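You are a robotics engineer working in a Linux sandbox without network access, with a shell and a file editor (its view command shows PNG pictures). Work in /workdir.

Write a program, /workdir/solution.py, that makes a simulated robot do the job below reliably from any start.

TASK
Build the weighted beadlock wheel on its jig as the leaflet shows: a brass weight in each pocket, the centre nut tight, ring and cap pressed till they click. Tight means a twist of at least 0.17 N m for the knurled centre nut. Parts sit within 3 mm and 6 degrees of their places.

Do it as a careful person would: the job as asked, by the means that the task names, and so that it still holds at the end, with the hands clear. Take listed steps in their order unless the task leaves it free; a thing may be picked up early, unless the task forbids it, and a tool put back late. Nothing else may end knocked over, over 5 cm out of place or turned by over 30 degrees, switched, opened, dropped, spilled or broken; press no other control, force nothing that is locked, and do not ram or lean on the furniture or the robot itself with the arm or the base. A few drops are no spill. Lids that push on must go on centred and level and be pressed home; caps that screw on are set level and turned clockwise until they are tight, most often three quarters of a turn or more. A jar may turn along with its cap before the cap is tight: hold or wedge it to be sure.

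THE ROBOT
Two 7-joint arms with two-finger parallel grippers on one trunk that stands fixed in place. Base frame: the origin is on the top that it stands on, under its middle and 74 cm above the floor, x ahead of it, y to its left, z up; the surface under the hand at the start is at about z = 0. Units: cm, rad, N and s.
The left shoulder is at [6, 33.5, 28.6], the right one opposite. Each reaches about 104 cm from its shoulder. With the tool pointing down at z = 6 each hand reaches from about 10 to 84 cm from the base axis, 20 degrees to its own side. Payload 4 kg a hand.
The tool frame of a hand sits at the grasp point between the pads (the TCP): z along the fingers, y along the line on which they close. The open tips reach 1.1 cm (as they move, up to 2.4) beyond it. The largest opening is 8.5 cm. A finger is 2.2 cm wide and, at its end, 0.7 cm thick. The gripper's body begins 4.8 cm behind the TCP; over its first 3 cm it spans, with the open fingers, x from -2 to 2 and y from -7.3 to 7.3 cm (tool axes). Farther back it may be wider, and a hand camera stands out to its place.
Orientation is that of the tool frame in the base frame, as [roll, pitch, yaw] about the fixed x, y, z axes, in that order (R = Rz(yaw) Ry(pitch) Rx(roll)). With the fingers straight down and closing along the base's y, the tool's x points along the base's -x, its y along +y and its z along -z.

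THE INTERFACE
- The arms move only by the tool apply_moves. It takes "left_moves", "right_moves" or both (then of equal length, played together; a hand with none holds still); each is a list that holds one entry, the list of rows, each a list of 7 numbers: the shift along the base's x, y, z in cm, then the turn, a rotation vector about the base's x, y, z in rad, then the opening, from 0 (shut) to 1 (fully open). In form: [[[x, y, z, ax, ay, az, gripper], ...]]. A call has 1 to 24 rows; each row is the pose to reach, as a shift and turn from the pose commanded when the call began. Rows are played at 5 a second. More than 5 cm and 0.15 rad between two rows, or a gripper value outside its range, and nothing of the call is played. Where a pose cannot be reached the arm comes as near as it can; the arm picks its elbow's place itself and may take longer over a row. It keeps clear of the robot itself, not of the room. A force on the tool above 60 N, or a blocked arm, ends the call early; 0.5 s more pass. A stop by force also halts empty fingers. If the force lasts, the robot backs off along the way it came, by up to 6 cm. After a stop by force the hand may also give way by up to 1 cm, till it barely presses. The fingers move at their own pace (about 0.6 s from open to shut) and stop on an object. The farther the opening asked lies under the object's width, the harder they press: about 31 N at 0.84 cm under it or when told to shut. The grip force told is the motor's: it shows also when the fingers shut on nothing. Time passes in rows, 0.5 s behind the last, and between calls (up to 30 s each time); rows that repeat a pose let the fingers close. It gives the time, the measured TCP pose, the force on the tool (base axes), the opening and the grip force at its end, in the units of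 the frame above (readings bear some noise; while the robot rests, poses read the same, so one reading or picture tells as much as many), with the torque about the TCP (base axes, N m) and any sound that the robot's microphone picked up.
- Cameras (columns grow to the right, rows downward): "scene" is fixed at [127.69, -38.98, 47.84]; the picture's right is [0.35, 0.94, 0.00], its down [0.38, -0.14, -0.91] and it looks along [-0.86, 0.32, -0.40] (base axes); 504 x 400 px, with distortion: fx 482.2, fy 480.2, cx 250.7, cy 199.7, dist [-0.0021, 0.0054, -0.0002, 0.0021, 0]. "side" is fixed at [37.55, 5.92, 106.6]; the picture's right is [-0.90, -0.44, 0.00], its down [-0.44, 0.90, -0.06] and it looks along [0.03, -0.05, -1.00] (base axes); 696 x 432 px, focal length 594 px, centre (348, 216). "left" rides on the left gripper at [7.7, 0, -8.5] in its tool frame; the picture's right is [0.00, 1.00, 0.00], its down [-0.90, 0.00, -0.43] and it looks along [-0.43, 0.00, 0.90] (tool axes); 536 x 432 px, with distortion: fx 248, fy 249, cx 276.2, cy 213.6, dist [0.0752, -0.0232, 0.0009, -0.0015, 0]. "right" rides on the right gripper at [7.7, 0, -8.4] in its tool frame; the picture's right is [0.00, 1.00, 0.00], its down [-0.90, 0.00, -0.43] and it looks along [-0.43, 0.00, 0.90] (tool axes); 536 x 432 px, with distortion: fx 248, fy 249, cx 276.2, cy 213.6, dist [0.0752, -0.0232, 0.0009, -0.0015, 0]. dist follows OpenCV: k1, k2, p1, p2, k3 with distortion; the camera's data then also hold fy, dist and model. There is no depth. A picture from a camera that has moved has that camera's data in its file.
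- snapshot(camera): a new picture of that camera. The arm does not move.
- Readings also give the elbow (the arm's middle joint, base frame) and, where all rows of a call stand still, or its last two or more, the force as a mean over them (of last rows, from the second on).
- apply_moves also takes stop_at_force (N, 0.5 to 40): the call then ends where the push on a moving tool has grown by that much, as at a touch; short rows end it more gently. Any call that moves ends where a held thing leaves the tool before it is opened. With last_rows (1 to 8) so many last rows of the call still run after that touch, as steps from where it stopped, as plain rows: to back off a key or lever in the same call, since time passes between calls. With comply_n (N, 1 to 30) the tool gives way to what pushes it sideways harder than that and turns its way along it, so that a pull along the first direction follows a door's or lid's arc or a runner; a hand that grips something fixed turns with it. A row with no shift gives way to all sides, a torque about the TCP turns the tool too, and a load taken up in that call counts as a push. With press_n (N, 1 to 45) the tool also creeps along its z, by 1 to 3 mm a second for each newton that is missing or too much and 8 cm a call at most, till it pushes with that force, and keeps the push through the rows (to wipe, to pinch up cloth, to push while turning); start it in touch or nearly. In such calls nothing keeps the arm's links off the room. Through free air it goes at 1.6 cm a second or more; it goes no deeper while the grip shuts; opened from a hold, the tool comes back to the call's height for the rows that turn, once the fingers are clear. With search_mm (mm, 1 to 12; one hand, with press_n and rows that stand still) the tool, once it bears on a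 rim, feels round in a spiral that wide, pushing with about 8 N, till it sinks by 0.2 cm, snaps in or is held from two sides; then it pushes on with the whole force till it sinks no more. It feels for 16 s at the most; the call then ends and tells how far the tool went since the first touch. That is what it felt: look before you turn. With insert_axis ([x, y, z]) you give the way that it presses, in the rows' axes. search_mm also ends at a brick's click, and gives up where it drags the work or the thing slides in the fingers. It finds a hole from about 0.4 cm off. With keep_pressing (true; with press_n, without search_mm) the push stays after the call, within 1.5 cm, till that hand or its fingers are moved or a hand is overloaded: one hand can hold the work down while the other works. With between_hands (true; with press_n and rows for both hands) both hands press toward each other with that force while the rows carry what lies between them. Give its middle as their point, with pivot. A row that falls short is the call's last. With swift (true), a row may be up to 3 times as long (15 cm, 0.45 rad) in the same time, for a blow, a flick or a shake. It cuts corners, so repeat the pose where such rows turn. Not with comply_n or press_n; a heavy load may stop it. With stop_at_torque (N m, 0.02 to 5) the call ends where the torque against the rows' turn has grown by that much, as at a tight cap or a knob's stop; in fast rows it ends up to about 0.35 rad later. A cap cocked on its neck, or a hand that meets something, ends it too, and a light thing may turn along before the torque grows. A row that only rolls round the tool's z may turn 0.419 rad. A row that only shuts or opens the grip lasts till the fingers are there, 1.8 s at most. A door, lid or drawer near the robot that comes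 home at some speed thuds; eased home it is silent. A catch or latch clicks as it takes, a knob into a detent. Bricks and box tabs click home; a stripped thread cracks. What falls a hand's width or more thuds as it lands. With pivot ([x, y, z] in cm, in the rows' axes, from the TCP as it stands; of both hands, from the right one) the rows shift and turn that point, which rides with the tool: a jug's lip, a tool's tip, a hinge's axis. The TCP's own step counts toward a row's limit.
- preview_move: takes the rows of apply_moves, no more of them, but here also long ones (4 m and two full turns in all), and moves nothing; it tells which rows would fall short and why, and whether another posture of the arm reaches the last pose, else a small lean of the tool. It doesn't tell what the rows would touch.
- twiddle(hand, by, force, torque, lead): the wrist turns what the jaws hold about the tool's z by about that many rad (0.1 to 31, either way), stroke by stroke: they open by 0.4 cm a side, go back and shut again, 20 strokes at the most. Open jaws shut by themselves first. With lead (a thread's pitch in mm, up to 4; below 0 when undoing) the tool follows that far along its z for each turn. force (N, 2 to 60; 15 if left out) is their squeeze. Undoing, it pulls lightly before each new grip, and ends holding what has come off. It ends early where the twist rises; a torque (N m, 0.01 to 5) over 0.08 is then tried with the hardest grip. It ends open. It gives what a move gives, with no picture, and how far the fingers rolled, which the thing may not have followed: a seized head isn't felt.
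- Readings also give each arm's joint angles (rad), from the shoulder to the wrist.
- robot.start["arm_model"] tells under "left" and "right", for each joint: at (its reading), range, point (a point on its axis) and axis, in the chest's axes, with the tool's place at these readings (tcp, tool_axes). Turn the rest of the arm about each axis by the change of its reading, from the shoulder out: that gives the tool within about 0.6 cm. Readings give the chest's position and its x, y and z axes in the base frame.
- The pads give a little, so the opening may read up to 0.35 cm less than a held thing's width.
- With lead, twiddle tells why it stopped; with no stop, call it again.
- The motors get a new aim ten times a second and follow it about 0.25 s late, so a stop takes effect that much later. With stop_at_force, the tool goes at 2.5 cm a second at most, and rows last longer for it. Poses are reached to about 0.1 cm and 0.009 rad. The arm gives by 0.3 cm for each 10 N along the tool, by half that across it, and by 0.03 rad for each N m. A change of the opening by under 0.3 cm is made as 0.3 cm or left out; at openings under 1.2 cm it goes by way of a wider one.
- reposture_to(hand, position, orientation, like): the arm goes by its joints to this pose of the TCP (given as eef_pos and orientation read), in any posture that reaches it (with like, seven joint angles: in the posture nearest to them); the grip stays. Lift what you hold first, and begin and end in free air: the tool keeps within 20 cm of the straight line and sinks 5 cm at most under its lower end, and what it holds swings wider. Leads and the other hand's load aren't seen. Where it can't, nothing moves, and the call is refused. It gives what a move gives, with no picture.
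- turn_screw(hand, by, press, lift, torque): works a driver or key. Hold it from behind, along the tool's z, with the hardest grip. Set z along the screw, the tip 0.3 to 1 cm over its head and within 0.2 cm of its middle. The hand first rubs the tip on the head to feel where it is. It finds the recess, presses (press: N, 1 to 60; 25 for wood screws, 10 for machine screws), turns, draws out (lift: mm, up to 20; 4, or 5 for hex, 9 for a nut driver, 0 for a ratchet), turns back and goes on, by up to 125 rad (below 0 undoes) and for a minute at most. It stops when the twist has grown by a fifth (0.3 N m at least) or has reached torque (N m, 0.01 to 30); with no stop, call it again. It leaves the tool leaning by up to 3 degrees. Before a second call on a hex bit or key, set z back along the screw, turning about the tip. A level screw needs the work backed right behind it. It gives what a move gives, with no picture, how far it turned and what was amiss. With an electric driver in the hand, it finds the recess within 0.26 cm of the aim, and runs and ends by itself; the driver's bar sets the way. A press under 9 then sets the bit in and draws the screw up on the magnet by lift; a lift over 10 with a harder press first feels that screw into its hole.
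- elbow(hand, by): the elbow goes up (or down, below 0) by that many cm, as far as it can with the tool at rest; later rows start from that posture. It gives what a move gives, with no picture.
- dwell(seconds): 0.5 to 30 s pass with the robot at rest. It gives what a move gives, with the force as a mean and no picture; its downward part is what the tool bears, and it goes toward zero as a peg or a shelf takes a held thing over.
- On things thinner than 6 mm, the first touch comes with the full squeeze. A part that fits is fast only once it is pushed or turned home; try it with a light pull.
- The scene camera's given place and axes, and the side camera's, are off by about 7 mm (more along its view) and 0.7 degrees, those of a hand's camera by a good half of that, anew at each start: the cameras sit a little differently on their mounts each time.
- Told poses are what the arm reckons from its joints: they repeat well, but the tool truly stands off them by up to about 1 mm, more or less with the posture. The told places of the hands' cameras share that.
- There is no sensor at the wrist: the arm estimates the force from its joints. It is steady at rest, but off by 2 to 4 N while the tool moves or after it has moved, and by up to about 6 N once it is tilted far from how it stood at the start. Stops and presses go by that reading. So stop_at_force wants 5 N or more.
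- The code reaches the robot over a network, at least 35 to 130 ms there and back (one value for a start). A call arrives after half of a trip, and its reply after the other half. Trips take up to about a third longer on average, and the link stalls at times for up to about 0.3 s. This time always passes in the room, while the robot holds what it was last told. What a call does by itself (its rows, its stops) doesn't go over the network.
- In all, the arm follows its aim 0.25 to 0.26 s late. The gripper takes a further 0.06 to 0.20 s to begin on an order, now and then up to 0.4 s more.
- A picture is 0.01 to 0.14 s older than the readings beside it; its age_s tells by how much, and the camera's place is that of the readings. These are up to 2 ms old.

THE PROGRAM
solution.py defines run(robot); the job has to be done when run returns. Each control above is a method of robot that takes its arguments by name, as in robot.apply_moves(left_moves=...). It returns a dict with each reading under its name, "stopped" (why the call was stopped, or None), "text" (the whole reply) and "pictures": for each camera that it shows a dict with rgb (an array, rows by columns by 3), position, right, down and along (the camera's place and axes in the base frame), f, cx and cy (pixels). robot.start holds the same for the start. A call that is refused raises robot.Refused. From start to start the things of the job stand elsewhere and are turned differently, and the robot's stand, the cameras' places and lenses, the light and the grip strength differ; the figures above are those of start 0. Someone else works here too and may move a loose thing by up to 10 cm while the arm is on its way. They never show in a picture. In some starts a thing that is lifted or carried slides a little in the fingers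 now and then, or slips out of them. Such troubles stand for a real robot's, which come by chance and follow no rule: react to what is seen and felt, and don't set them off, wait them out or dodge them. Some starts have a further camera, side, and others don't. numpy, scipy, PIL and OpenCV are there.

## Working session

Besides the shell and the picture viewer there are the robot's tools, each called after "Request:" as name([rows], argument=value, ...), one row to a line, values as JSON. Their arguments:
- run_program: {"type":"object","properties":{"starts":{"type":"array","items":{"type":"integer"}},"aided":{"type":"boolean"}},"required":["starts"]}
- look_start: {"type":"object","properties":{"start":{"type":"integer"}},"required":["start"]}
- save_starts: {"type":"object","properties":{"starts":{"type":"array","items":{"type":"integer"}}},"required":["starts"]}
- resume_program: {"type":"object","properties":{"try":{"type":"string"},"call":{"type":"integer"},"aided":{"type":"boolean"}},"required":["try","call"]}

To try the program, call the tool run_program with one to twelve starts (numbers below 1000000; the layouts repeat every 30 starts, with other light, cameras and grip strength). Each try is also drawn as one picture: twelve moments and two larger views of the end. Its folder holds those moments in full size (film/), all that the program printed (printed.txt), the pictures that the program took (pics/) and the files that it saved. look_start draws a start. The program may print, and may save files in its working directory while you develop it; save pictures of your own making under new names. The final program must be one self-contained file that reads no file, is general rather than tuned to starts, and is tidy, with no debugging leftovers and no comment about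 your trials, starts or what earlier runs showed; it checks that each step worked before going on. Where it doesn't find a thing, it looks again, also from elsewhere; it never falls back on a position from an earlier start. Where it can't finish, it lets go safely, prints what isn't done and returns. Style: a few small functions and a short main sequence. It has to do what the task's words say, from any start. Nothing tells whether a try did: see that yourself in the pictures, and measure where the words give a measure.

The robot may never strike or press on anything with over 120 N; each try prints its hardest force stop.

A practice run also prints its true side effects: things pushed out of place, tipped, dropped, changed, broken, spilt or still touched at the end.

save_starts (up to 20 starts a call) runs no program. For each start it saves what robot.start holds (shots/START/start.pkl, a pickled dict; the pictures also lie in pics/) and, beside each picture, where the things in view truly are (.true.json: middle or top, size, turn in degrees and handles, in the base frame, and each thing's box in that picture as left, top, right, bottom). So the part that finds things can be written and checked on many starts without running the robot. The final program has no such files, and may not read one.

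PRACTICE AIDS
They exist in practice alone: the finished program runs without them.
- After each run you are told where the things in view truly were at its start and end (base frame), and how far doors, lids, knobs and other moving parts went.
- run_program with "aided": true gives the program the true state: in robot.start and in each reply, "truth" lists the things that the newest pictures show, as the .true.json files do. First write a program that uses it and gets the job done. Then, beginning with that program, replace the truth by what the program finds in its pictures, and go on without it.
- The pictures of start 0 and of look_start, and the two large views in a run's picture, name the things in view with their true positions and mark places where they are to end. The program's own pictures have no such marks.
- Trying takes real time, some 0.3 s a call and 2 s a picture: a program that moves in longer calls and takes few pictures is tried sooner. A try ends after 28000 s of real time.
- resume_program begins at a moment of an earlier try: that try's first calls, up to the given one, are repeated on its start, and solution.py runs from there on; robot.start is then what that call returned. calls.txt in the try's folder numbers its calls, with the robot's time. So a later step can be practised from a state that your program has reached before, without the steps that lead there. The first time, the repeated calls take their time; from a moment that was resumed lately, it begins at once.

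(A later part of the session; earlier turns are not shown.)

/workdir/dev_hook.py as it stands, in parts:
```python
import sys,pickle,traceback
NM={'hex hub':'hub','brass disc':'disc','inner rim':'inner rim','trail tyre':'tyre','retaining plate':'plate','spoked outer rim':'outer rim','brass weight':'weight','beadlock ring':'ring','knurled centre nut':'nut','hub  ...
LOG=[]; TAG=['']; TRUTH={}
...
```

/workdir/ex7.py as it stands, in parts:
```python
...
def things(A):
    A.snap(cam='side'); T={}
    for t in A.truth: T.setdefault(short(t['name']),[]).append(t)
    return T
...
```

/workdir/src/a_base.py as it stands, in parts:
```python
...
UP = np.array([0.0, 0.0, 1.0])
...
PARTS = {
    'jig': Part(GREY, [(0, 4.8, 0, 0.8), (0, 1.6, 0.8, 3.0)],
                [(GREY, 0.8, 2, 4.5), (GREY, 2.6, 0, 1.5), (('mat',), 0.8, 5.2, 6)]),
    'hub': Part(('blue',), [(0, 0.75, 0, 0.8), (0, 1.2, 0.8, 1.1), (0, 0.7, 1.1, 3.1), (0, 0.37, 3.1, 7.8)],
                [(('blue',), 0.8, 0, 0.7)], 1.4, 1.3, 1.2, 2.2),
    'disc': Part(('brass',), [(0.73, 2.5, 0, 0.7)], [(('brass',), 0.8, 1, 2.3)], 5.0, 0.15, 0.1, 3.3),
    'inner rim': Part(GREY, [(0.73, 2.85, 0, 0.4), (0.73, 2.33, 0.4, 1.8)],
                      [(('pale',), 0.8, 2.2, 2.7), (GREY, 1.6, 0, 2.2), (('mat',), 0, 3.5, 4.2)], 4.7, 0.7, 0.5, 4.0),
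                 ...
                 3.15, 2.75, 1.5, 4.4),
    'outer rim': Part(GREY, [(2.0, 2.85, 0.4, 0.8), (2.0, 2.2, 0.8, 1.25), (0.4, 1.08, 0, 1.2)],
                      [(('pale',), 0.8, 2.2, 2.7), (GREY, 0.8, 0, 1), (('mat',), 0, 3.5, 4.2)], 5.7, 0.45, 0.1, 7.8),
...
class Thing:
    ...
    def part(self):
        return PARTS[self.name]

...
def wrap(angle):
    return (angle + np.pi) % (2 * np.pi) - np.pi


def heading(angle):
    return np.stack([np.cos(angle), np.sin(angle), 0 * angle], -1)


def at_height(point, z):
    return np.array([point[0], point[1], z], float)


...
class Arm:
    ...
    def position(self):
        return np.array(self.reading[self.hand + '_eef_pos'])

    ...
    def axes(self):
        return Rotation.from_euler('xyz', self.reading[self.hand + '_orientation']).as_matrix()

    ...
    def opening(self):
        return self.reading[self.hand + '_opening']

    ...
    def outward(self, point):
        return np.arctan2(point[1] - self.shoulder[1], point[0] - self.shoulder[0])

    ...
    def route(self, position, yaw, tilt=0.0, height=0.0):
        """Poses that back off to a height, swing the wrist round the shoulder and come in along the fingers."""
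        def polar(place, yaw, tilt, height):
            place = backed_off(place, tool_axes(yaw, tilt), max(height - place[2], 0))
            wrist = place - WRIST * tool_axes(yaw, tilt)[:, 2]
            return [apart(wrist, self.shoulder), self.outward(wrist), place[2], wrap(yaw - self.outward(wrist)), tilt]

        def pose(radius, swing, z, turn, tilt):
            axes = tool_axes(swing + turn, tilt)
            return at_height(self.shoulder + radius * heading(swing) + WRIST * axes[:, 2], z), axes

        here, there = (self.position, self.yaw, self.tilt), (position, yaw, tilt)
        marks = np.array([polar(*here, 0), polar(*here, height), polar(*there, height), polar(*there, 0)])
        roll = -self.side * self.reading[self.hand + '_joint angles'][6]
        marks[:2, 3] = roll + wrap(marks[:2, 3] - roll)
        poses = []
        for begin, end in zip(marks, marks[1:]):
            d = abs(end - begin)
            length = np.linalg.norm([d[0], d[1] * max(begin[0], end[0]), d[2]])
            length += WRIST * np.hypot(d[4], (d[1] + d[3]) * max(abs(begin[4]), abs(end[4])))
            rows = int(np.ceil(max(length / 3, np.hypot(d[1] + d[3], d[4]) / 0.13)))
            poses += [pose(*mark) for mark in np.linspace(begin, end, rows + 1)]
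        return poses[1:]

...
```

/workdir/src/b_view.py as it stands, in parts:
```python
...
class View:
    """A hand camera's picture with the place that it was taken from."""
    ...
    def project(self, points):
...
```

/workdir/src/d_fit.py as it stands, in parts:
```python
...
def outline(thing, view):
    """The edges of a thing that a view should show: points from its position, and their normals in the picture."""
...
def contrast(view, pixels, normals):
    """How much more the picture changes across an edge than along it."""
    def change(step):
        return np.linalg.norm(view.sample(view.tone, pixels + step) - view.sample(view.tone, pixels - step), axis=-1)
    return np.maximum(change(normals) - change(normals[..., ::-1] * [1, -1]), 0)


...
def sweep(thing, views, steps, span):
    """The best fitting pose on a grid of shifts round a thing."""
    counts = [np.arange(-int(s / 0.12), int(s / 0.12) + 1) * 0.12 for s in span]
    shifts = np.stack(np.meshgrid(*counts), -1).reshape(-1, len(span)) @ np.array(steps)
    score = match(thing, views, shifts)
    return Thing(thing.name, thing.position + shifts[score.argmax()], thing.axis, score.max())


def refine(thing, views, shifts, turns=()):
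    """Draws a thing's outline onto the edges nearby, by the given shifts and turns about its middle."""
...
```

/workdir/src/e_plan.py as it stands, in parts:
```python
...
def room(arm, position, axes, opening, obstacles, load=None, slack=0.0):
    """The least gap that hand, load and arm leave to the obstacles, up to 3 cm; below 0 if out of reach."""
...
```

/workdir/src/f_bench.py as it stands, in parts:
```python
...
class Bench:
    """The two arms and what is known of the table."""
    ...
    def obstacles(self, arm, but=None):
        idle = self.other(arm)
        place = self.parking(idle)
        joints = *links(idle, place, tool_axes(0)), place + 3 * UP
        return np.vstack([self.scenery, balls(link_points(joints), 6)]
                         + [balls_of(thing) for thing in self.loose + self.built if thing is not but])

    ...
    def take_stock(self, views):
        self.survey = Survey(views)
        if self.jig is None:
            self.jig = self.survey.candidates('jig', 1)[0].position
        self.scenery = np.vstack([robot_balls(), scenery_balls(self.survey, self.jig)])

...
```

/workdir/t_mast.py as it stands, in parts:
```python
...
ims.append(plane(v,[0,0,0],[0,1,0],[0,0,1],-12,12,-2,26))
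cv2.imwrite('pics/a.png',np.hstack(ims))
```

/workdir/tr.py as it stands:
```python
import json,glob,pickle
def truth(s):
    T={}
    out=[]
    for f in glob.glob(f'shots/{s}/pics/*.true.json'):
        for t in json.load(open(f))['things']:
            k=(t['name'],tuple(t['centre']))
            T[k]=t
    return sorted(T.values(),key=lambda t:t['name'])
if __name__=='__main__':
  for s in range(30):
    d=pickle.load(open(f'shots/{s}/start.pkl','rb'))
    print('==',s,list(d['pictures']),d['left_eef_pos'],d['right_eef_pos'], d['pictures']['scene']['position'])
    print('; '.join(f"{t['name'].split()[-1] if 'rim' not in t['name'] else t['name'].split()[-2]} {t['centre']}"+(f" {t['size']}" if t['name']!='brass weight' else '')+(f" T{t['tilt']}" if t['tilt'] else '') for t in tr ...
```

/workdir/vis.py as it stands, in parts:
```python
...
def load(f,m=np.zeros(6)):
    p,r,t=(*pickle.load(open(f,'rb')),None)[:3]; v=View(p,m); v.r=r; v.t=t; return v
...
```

```bash
cd /workdir && cat > dev.py <<'E'
import pickle,glob,sys,time,types,numpy as np,cv2
from tr import truth
np.set_printoptions(precision=2,suppress=True,linewidth=200)
for f in sorted(glob.glob('src/*.py')): exec(compile(open(f).read(),f,'exec'))
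NM={'hex hub':'hub','brass disc':'disc','inner rim':'inner rim','trail tyre':'tyre','retaining plate':'plate','spoked outer rim':'outer rim','brass weight':'weight','beadlock ring':'ring','knurled centre nut':'nut','hub cap':'cap','leaflet':'leaflet','weight block':'block','ring rest':'rest'}
def put(arm,pos,axes,opening):
    h=arm.hand; arm.reading={h+'_eef_pos':list(pos),h+'_orientation':list(Rotation.from_matrix(axes).as_euler('xyz')),h+'_opening':opening,h+'_joint angles':[0]*7,'text':''}
    arm.reading[h+'_joint angles'][6]=-arm.side*wrap(arm.yaw-arm.outward(pos-31*axes[:,2]))
def fake_bench():
    return Bench(types.SimpleNamespace(start={'left_opening':4,'right_opening':4}))
class Run:
    def __init__(s,d):
        s.D=pickle.load(open(d+'/views.pkl','rb')); s.B=fake_bench(); s.A={a.hand:a for a in s.B.arms}; s.L=s.D['views']
        for h,a in s.A.items(): a.mount=s.D['mount'][h]; a.jig=s.D['jig'][h]
        s.T=[(NM[t['name']],np.array(t['centre']),t) for t in truth(int(d.split('start')[-1])%30)]
    def view(s,i):
        e=s.L[i]; a=s.A[e['hand']]; put(a,*e['pose']); v=View(dict(e['pic'],rgb=cv2.imdecode(e['jpg'],1)),a); v.truth=e['truth']; v.tag=e['tag']; v.index=i; return v
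    def views(s,tag): return [s.view(i) for i,e in enumerate(s.L) if e['tag']==tag]
    def tags(s): return list(dict.fromkeys(e['tag'] for e in s.L))
def draw(view,things,zoom=4,half=45,centre=None,raw=False):
    c=view.project(things[0].middle if centre is None else centre); M=np.array([[zoom,0,zoom*(half-c[0])],[0,zoom,zoom*(half-c[1])]],float)
    im=cv2.warpAffine(np.clip(255*(view.rgb/255)**0.75,0,255).astype(np.uint8),M,(int(2*half*zoom),)*2,flags=cv2.INTER_CUBIC)[:,:,::-1].copy()
    for t in ([] if raw else things):
        for u in view.project(t.position+outline(t,view)[0]):
            p=((u-c+half)*zoom).round().astype(int)
            if (p>=0).all() and (p<im.shape[0]-1).all(): im[p[1]:p[1]+2,p[0]:p[0]+2]=(255,0,255)
    return im
def sheet(ims,n,f='pics/a.png'):
    ims=list(ims)+[ims[0]*0]*(-len(ims)%n); cv2.imwrite(f,np.vstack([np.hstack(ims[i:i+n]) for i in range(0,len(ims),n)]))
E
cat > t1.py <<'E'
from dev import *
R=Run('runs/020_start25'); V=R.views('survey'); B=R.B; B.take_stock(V)
B.built=[Thing('jig',B.jig)]; B.loose=[Thing(n,c-UP*min(c[2],PARTS[n].height/2)) for n,c,t in R.T if n in PARTS]
for v in V: print(v.arm.hand,v.hand[0],end=';')
a=R.A['right']; ob=B.obstacles(a)
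for h in (0,17,28):
    P=a.route(np.array([25.75,-5,11]),a.outward(B.jig)-2.4,0,h); print(h,np.array([room(a,*p,4,ob,slack=1) for p in P]))
E
python3 t1.py; tail -3 runs/020_start25/calls.txt; cat runs/020_start25/printed.txt | tail -3
```

```text
left [22.71  7.12 33.05];left [22.81  7.05 32.98];left [22.7   7.13 32.97];left [39.24 19.25 33.  ];left [39.12 19.18 33.03];left [39.17 19.1  32.99];left [33.1  48.14 32.99];left [33.2  48.08 33.01];right [22.77 -7.1  32.96];right [22.77 -7.07 32.97];right [22.74 -7.2  33.01];right [ 39.2  -19.21  33.03];right [ 39.15 -19.1   32.98];right [ 39.14 -19.18  33.01];right [ 33.18 -48.06  32.99];right [ 33.19 -48.04  32.99];0 [3. 3. 3. 3. 3. 3. 3. 3. 3. 3. 3. 3. 3. 3. 3. 3. 3. 3. 3. 3. 3. 3. 3. 3. 3. 3. 3. 3. 3. 3. 3. 3. 3. 3. 3. 3. 3. 3. 3. 3. 3. 3. 3. 3. 3.]
17 [3. 3. 3. 3. 3. 3. 3. 3. 3. 3. 3. 3. 3. 3. 3. 3. 3. 3. 3. 3. 3. 3. 3. 3. 3. 3. 3. 3. 3. 3. 3. 3. 3. 3. 3. 3. 3. 3. 3. 3. 3. 3. 3. 3. 3. 3. 3.]
28 [3. 3. 3. 3. 3. 3. 3. 3. 3. 3. 3. 3. 3. 3. 3. 3. 3. 3. 3. 3. 3. 3. 3. 3. 3. 3. 3. 3. 3. 3. 3. 3. 3. 3. 3. 3. 3. 3. 3. 3. 3. 3. 3. 3. 3. 3. 3. 3. 3. 3. 3.]
42 96.0 s apply_moves
43 101.5 s apply_moves
44 105.9 s apply_moves
```

```bash
cd /workdir && cat > t_fit.py <<'E'
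from dev import *
ims=[]
R=Run(sys.argv[1]); seen=set()
for tag in R.tags():
    if not tag.startswith('close'): continue
    w=tag.split(); name=' '.join(w[1:-4]); p=np.array(w[-3:],float); V=R.views(tag)
    t0=time.time()
    t=sweep(Thing(name,p+[.3,-.2,0]),V,np.eye(3),(0.9,0.9,0.3)); q0=t.quality
    t=refine(t,V,np.eye(3),np.eye(3)[:2]); u=refine(Thing(name,t.position),V,np.eye(3))
    S=[refine(Thing(name,at_height(t.position,round(p[2],1) if p[2]>.1 else 0)),[v],np.eye(3)[:2]).position[:2]-u.position[:2] for v in V]
    print(f'{name:10s} q {q0:.2f} {t.quality:.2f} err',u.position-p,'axis',t.axis[:2],'single',np.round(np.ravel(S),2),f'{time.time()-t0:.1f}s')
    if name not in seen: seen.add(name); z=min(7,150/(u.part.radius*15+12)) if name!='hub' else 3; ims.append(draw(V[1],[u],z,150/z+1e-3)[:300,:300])
sheet(ims,5)
E
python3 t_fit.py runs/020_start30
```

```text
inner rim  q 0.47 0.48 err [0.01 0.   0.06] axis [-0.04  0.01] single [ 0.01  0.04 -0.05 -0.03  0.03 -0.02] 0.3s
plate      q 0.61 0.65 err [0.   0.06 0.13] axis [-0. -0.] single [ 0.05 -0.04 -0.06 -0.02  0.    0.06] 0.2s
weight     q 0.42 0.42 err [-0.03  0.09 -0.05] axis [-0.   -0.06] single [ 0.    0.    0.04  0.01  0.08 -0.13] 0.1s
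weight     q 0.39 0.39 err [ 0.02  0.02 -0.  ] axis [0.01 0.  ] single [ 0.06 -0.1   0.    0.01  0.    0.01] 0.1s
nut        q 0.46 0.43 err [-0.    0.04 -0.06] axis [-0.07 -0.06] single [-0.02 -0.01 -0.03 -0.01  0.02  0.01] 0.2s
outer rim  q 0.48 0.50 err [-0.04 -0.01  0.25] axis [0.   0.01] single [ 0.1  -0.04 -0.08 -0.05 -0.02  0.09] 0.4s
disc       q 0.53 0.51 err [ 0.02  0.07 -0.08] axis [ 0.02 -0.05] single [ 0.01 -0.02 -0.09  0.01  0.    0.02] 0.2s
weight     q 0.38 0.38 err [-0.04  0.04  0.04] axis [-0.01 -0.02] single [ 0.   -0.02 -0.   -0.    0.    0.03] 0.1s
weight     q 0.21 0.19 err [ 0.02  0.1  -0.07] axis [ 0.06 -0.01] single [-0.03  0.01  0.08 -0.13  0.02 -0.04] 0.1s
weight     q 0.43 0.41 err [ 0.04 -0.04 -0.06] axis [ 0.03 -0.02] single [-0.12 -0.09  0.01 -0.01  0.01 -0.02] 0.1s
hub        q 0.27 0.29 err [ 0.06 -0.03  0.02] axis [ 0.   -0.01] single [ 0.03  0.03 -0.02 -0.01  0.    0.  ] 0.2s
weight     q 0.42 0.46 err [-0.01 -0.02 -0.04] axis [-0.02 -0.03] single [-0.01  0.01 -0.01  0.01 -0.   -0.02] 0.1s
cap        q 0.62 0.64 err [ 0.06  0.   -0.39] axis [-0.08  0.02] single [-0.04  0.03 -0.04  0.04 -0.04 -0.01] 0.1s
ring       q 0.57 0.59 err [ 0.04 -0.04  0.02] axis [0.01 0.01] single [-0.02 -0.02 -0.    0.    0.02  0.01] 0.2s
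tyre       q 0.49 0.53 err [-0.05 -0.01  0.  ] axis [-0.01 -0.01] single [ 0.08  0.02  0.01 -0.04 -0.01  0.02] 0.2s
```

View /workdir/pics/a.png

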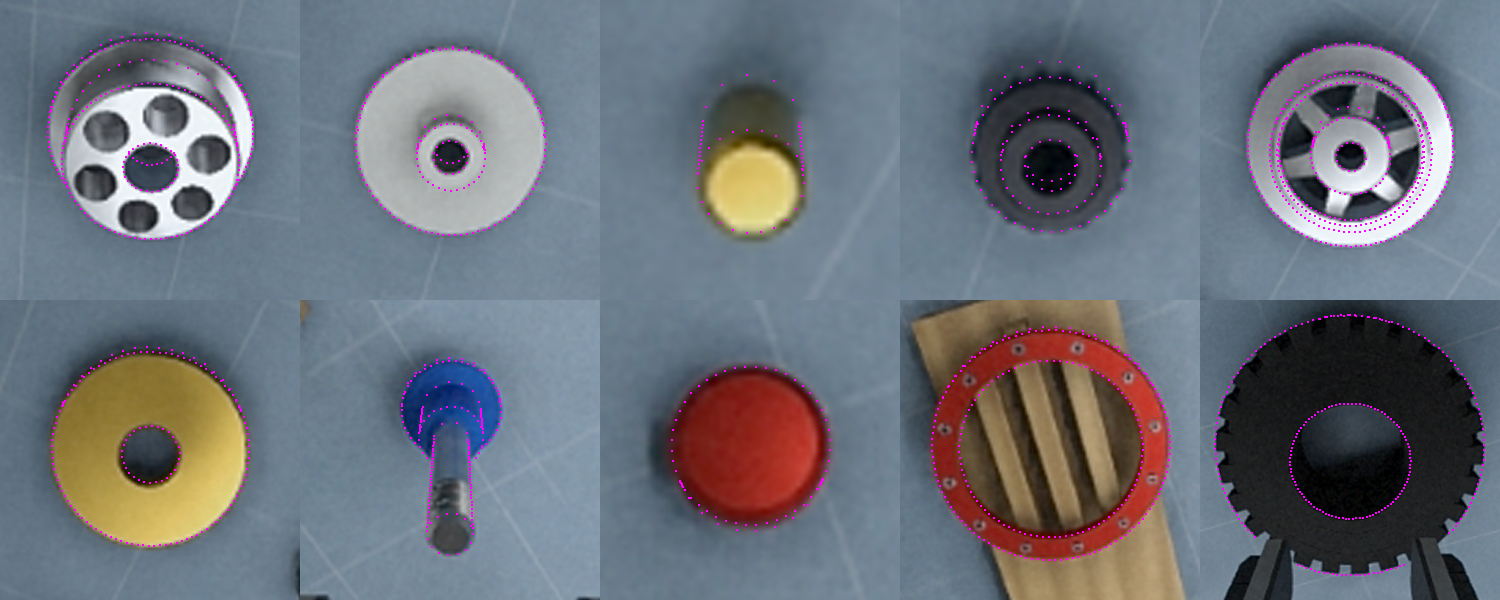

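```bash
cd /workdir && cat > t_prof.py <<'E'
from dev import *
acc={}
for d in ['runs/020_start30','runs/020_start54','runs/020_start7','runs/019_start0','runs/019_start24']:
    R=Run(d)
    for tag in R.tags():
        if not tag.startswith('close'): continue
        w=tag.split(); name=' '.join(w[1:-4]); p=np.array(w[-3:],float); V=R.views(tag)
        if len(V)<3 or any(abs(v.hand[1][2,0])>.1 for v in V): continue
        z0=round(p[2],1) if p[2]>.3 else 0; z0=2.2 if name=='ring' else z0
        t=refine(sweep(Thing(name,at_height(p,z0)),V,np.eye(3)[:2],(0.4,0.4)),V,np.eye(3)[:2])
        if t.quality<.25: continue
        P=t.part; rs=np.arange(0.2,P.radius+.4,0.02); zs=np.arange(-.2,min(P.height,4)+.4,0.04)
        for v in V:
            a0=np.arctan2(*(v.eye-t.position)[1::-1])
            for k,ang in enumerate((a0+np.linspace(-1.3,1.3,30),a0+np.pi+np.linspace(-1.3,1.3,30))):
                X=t.position+rs[None,:,None,None]*heading(ang)+zs[:,None,None,None]*UP
                u=v.project(X); al=v.project(X+.05*heading(ang+np.pi/2))-u; n=al[...,::-1]*[1,-1]/np.linalg.norm(al,axis=-1,keepdims=True)
                s=contrast(v,u,n*.7); acc.setdefault(name,[[],[],rs,zs])[k].append((s/(s+2)).mean(-1))
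ims=[]
for name,(a,b,rs,zs) in acc.items():
    a,b=np.mean(a,0),np.mean(b,0); m=np.sqrt(a*b)
    def peaks(m,n):
        mx=(ndimage.maximum_filter(m,size=(9,7))==m); I=np.argwhere(mx); I=I[np.argsort(-m[mx])][:n]
        return ' '.join(f'({rs[j]:.2f},{zs[i]:.2f}:{m[i,j]:.2f})' for i,j in I)
    print(name,'| full',peaks(a+b,5),'| near',peaks(a,5))
    im=np.clip(np.dstack([b,m,a])*350,0,255).astype(np.uint8)[::-1]; s=min(300/(len(rs)*.02),260/(len(zs)*.04))
    im=cv2.resize(im,(int(len(rs)*.02*s),int(len(zs)*.04*s)),interpolation=cv2.INTER_LINEAR); c=np.zeros((280,310,3),np.uint8); c[:im.shape[0],:im.shape[1]]=im
    for ri,ro,z0,z1 in PARTS[name].profile: cv2.rectangle(c,(int((ri-rs[0])*s),int((zs[-1]-z1)*s)),(int((ro-rs[0])*s),int((zs[-1]-z0)*s)),(0,255,0))
    cv2.putText(c,name,(5,275),0,.5,(255,255,255)); ims.append(c)
sheet(ims,5)
E
python3 t_prof.py
```

```text
plate | full (0.38,1.32:1.42) (2.28,0.48:1.14) (0.60,0.60:0.90) (0.76,1.20:0.67) (0.88,0.72:0.43) | near (0.36,1.24:0.73) (2.28,0.48:0.58) (0.76,1.20:0.44) (0.74,0.08:0.23) (0.96,1.00:0.22)
weight | full (0.48,2.40:0.94) (0.80,1.32:0.55) (0.44,-0.20:0.49) | near (0.48,2.44:0.43) (0.48,-0.04:0.39)
nut | full (1.22,1.00:1.03) (0.40,1.76:0.87) (0.94,1.88:0.66) (1.02,-0.16:0.62) (0.58,1.16:0.58) | near (1.14,0.52:0.49) (0.40,1.72:0.40) (0.68,1.52:0.26) (1.48,0.40:0.18)
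outer rim | full (0.40,1.40:1.30) (1.92,1.40:1.02) (1.06,1.36:0.83) (2.86,1.00:0.83) (2.14,0.76:0.82) | near (0.40,1.40:0.65) (1.90,1.16:0.44) (1.08,1.52:0.44) (2.86,0.96:0.37) (2.24,1.36:0.29)
disc | full (0.76,0.72:1.08) (2.46,0.84:0.99) (1.74,0.88:0.07) | near (2.46,0.72:0.48) (0.76,0.80:0.48) (1.18,-0.08:0.04) (1.64,0.00:0.04) (1.68,0.84:0.04)
hub | full (1.20,1.12:0.83) (0.72,2.88:0.45) (0.94,2.08:0.41) (0.54,3.64:0.37) (0.38,3.12:0.36) | near (1.18,0.96:0.47) (0.40,3.16:0.30) (0.72,2.92:0.20) (0.70,1.20:0.20) (1.52,0.88:0.16)
ring | full (2.84,0.56:0.99) (2.22,0.64:0.89) (2.68,-0.20:0.55) (0.34,0.12:0.48) (0.82,0.12:0.45) | near (2.84,0.44:0.48) (2.22,0.52:0.42) (0.32,0.04:0.24) (0.82,0.04:0.23) (1.44,-0.12:0.18)
tyre | full (5.34,3.88:0.75) (2.42,3.92:0.64) (5.36,2.92:0.56) (1.98,1.48:0.48) (1.68,2.24:0.30) | near (5.34,3.80:0.46) (2.40,3.88:0.31) (4.92,3.92:0.08) (2.00,3.80:0.06) (1.12,-0.20:0.05)
inner rim | full (0.70,1.88:1.22) (2.38,1.64:0.78) (0.52,1.00:0.76) (2.82,0.56:0.76) (2.20,0.00:0.44) | near (0.70,1.84:0.58) (2.80,0.40:0.38) (2.36,2.20:0.37) (2.32,0.80:0.34) (2.38,1.16:0.34)
cap | full (1.18,0.84:1.11) (0.34,1.20:0.10) (0.26,1.44:0.10) (0.20,-0.20:0.09) (0.26,0.12:0.09) | near (1.10,0.20:0.54) (1.00,1.48:0.36) (0.20,1.48:0.06) (0.22,0.76:0.06) (0.26,0.12:0.05)
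```

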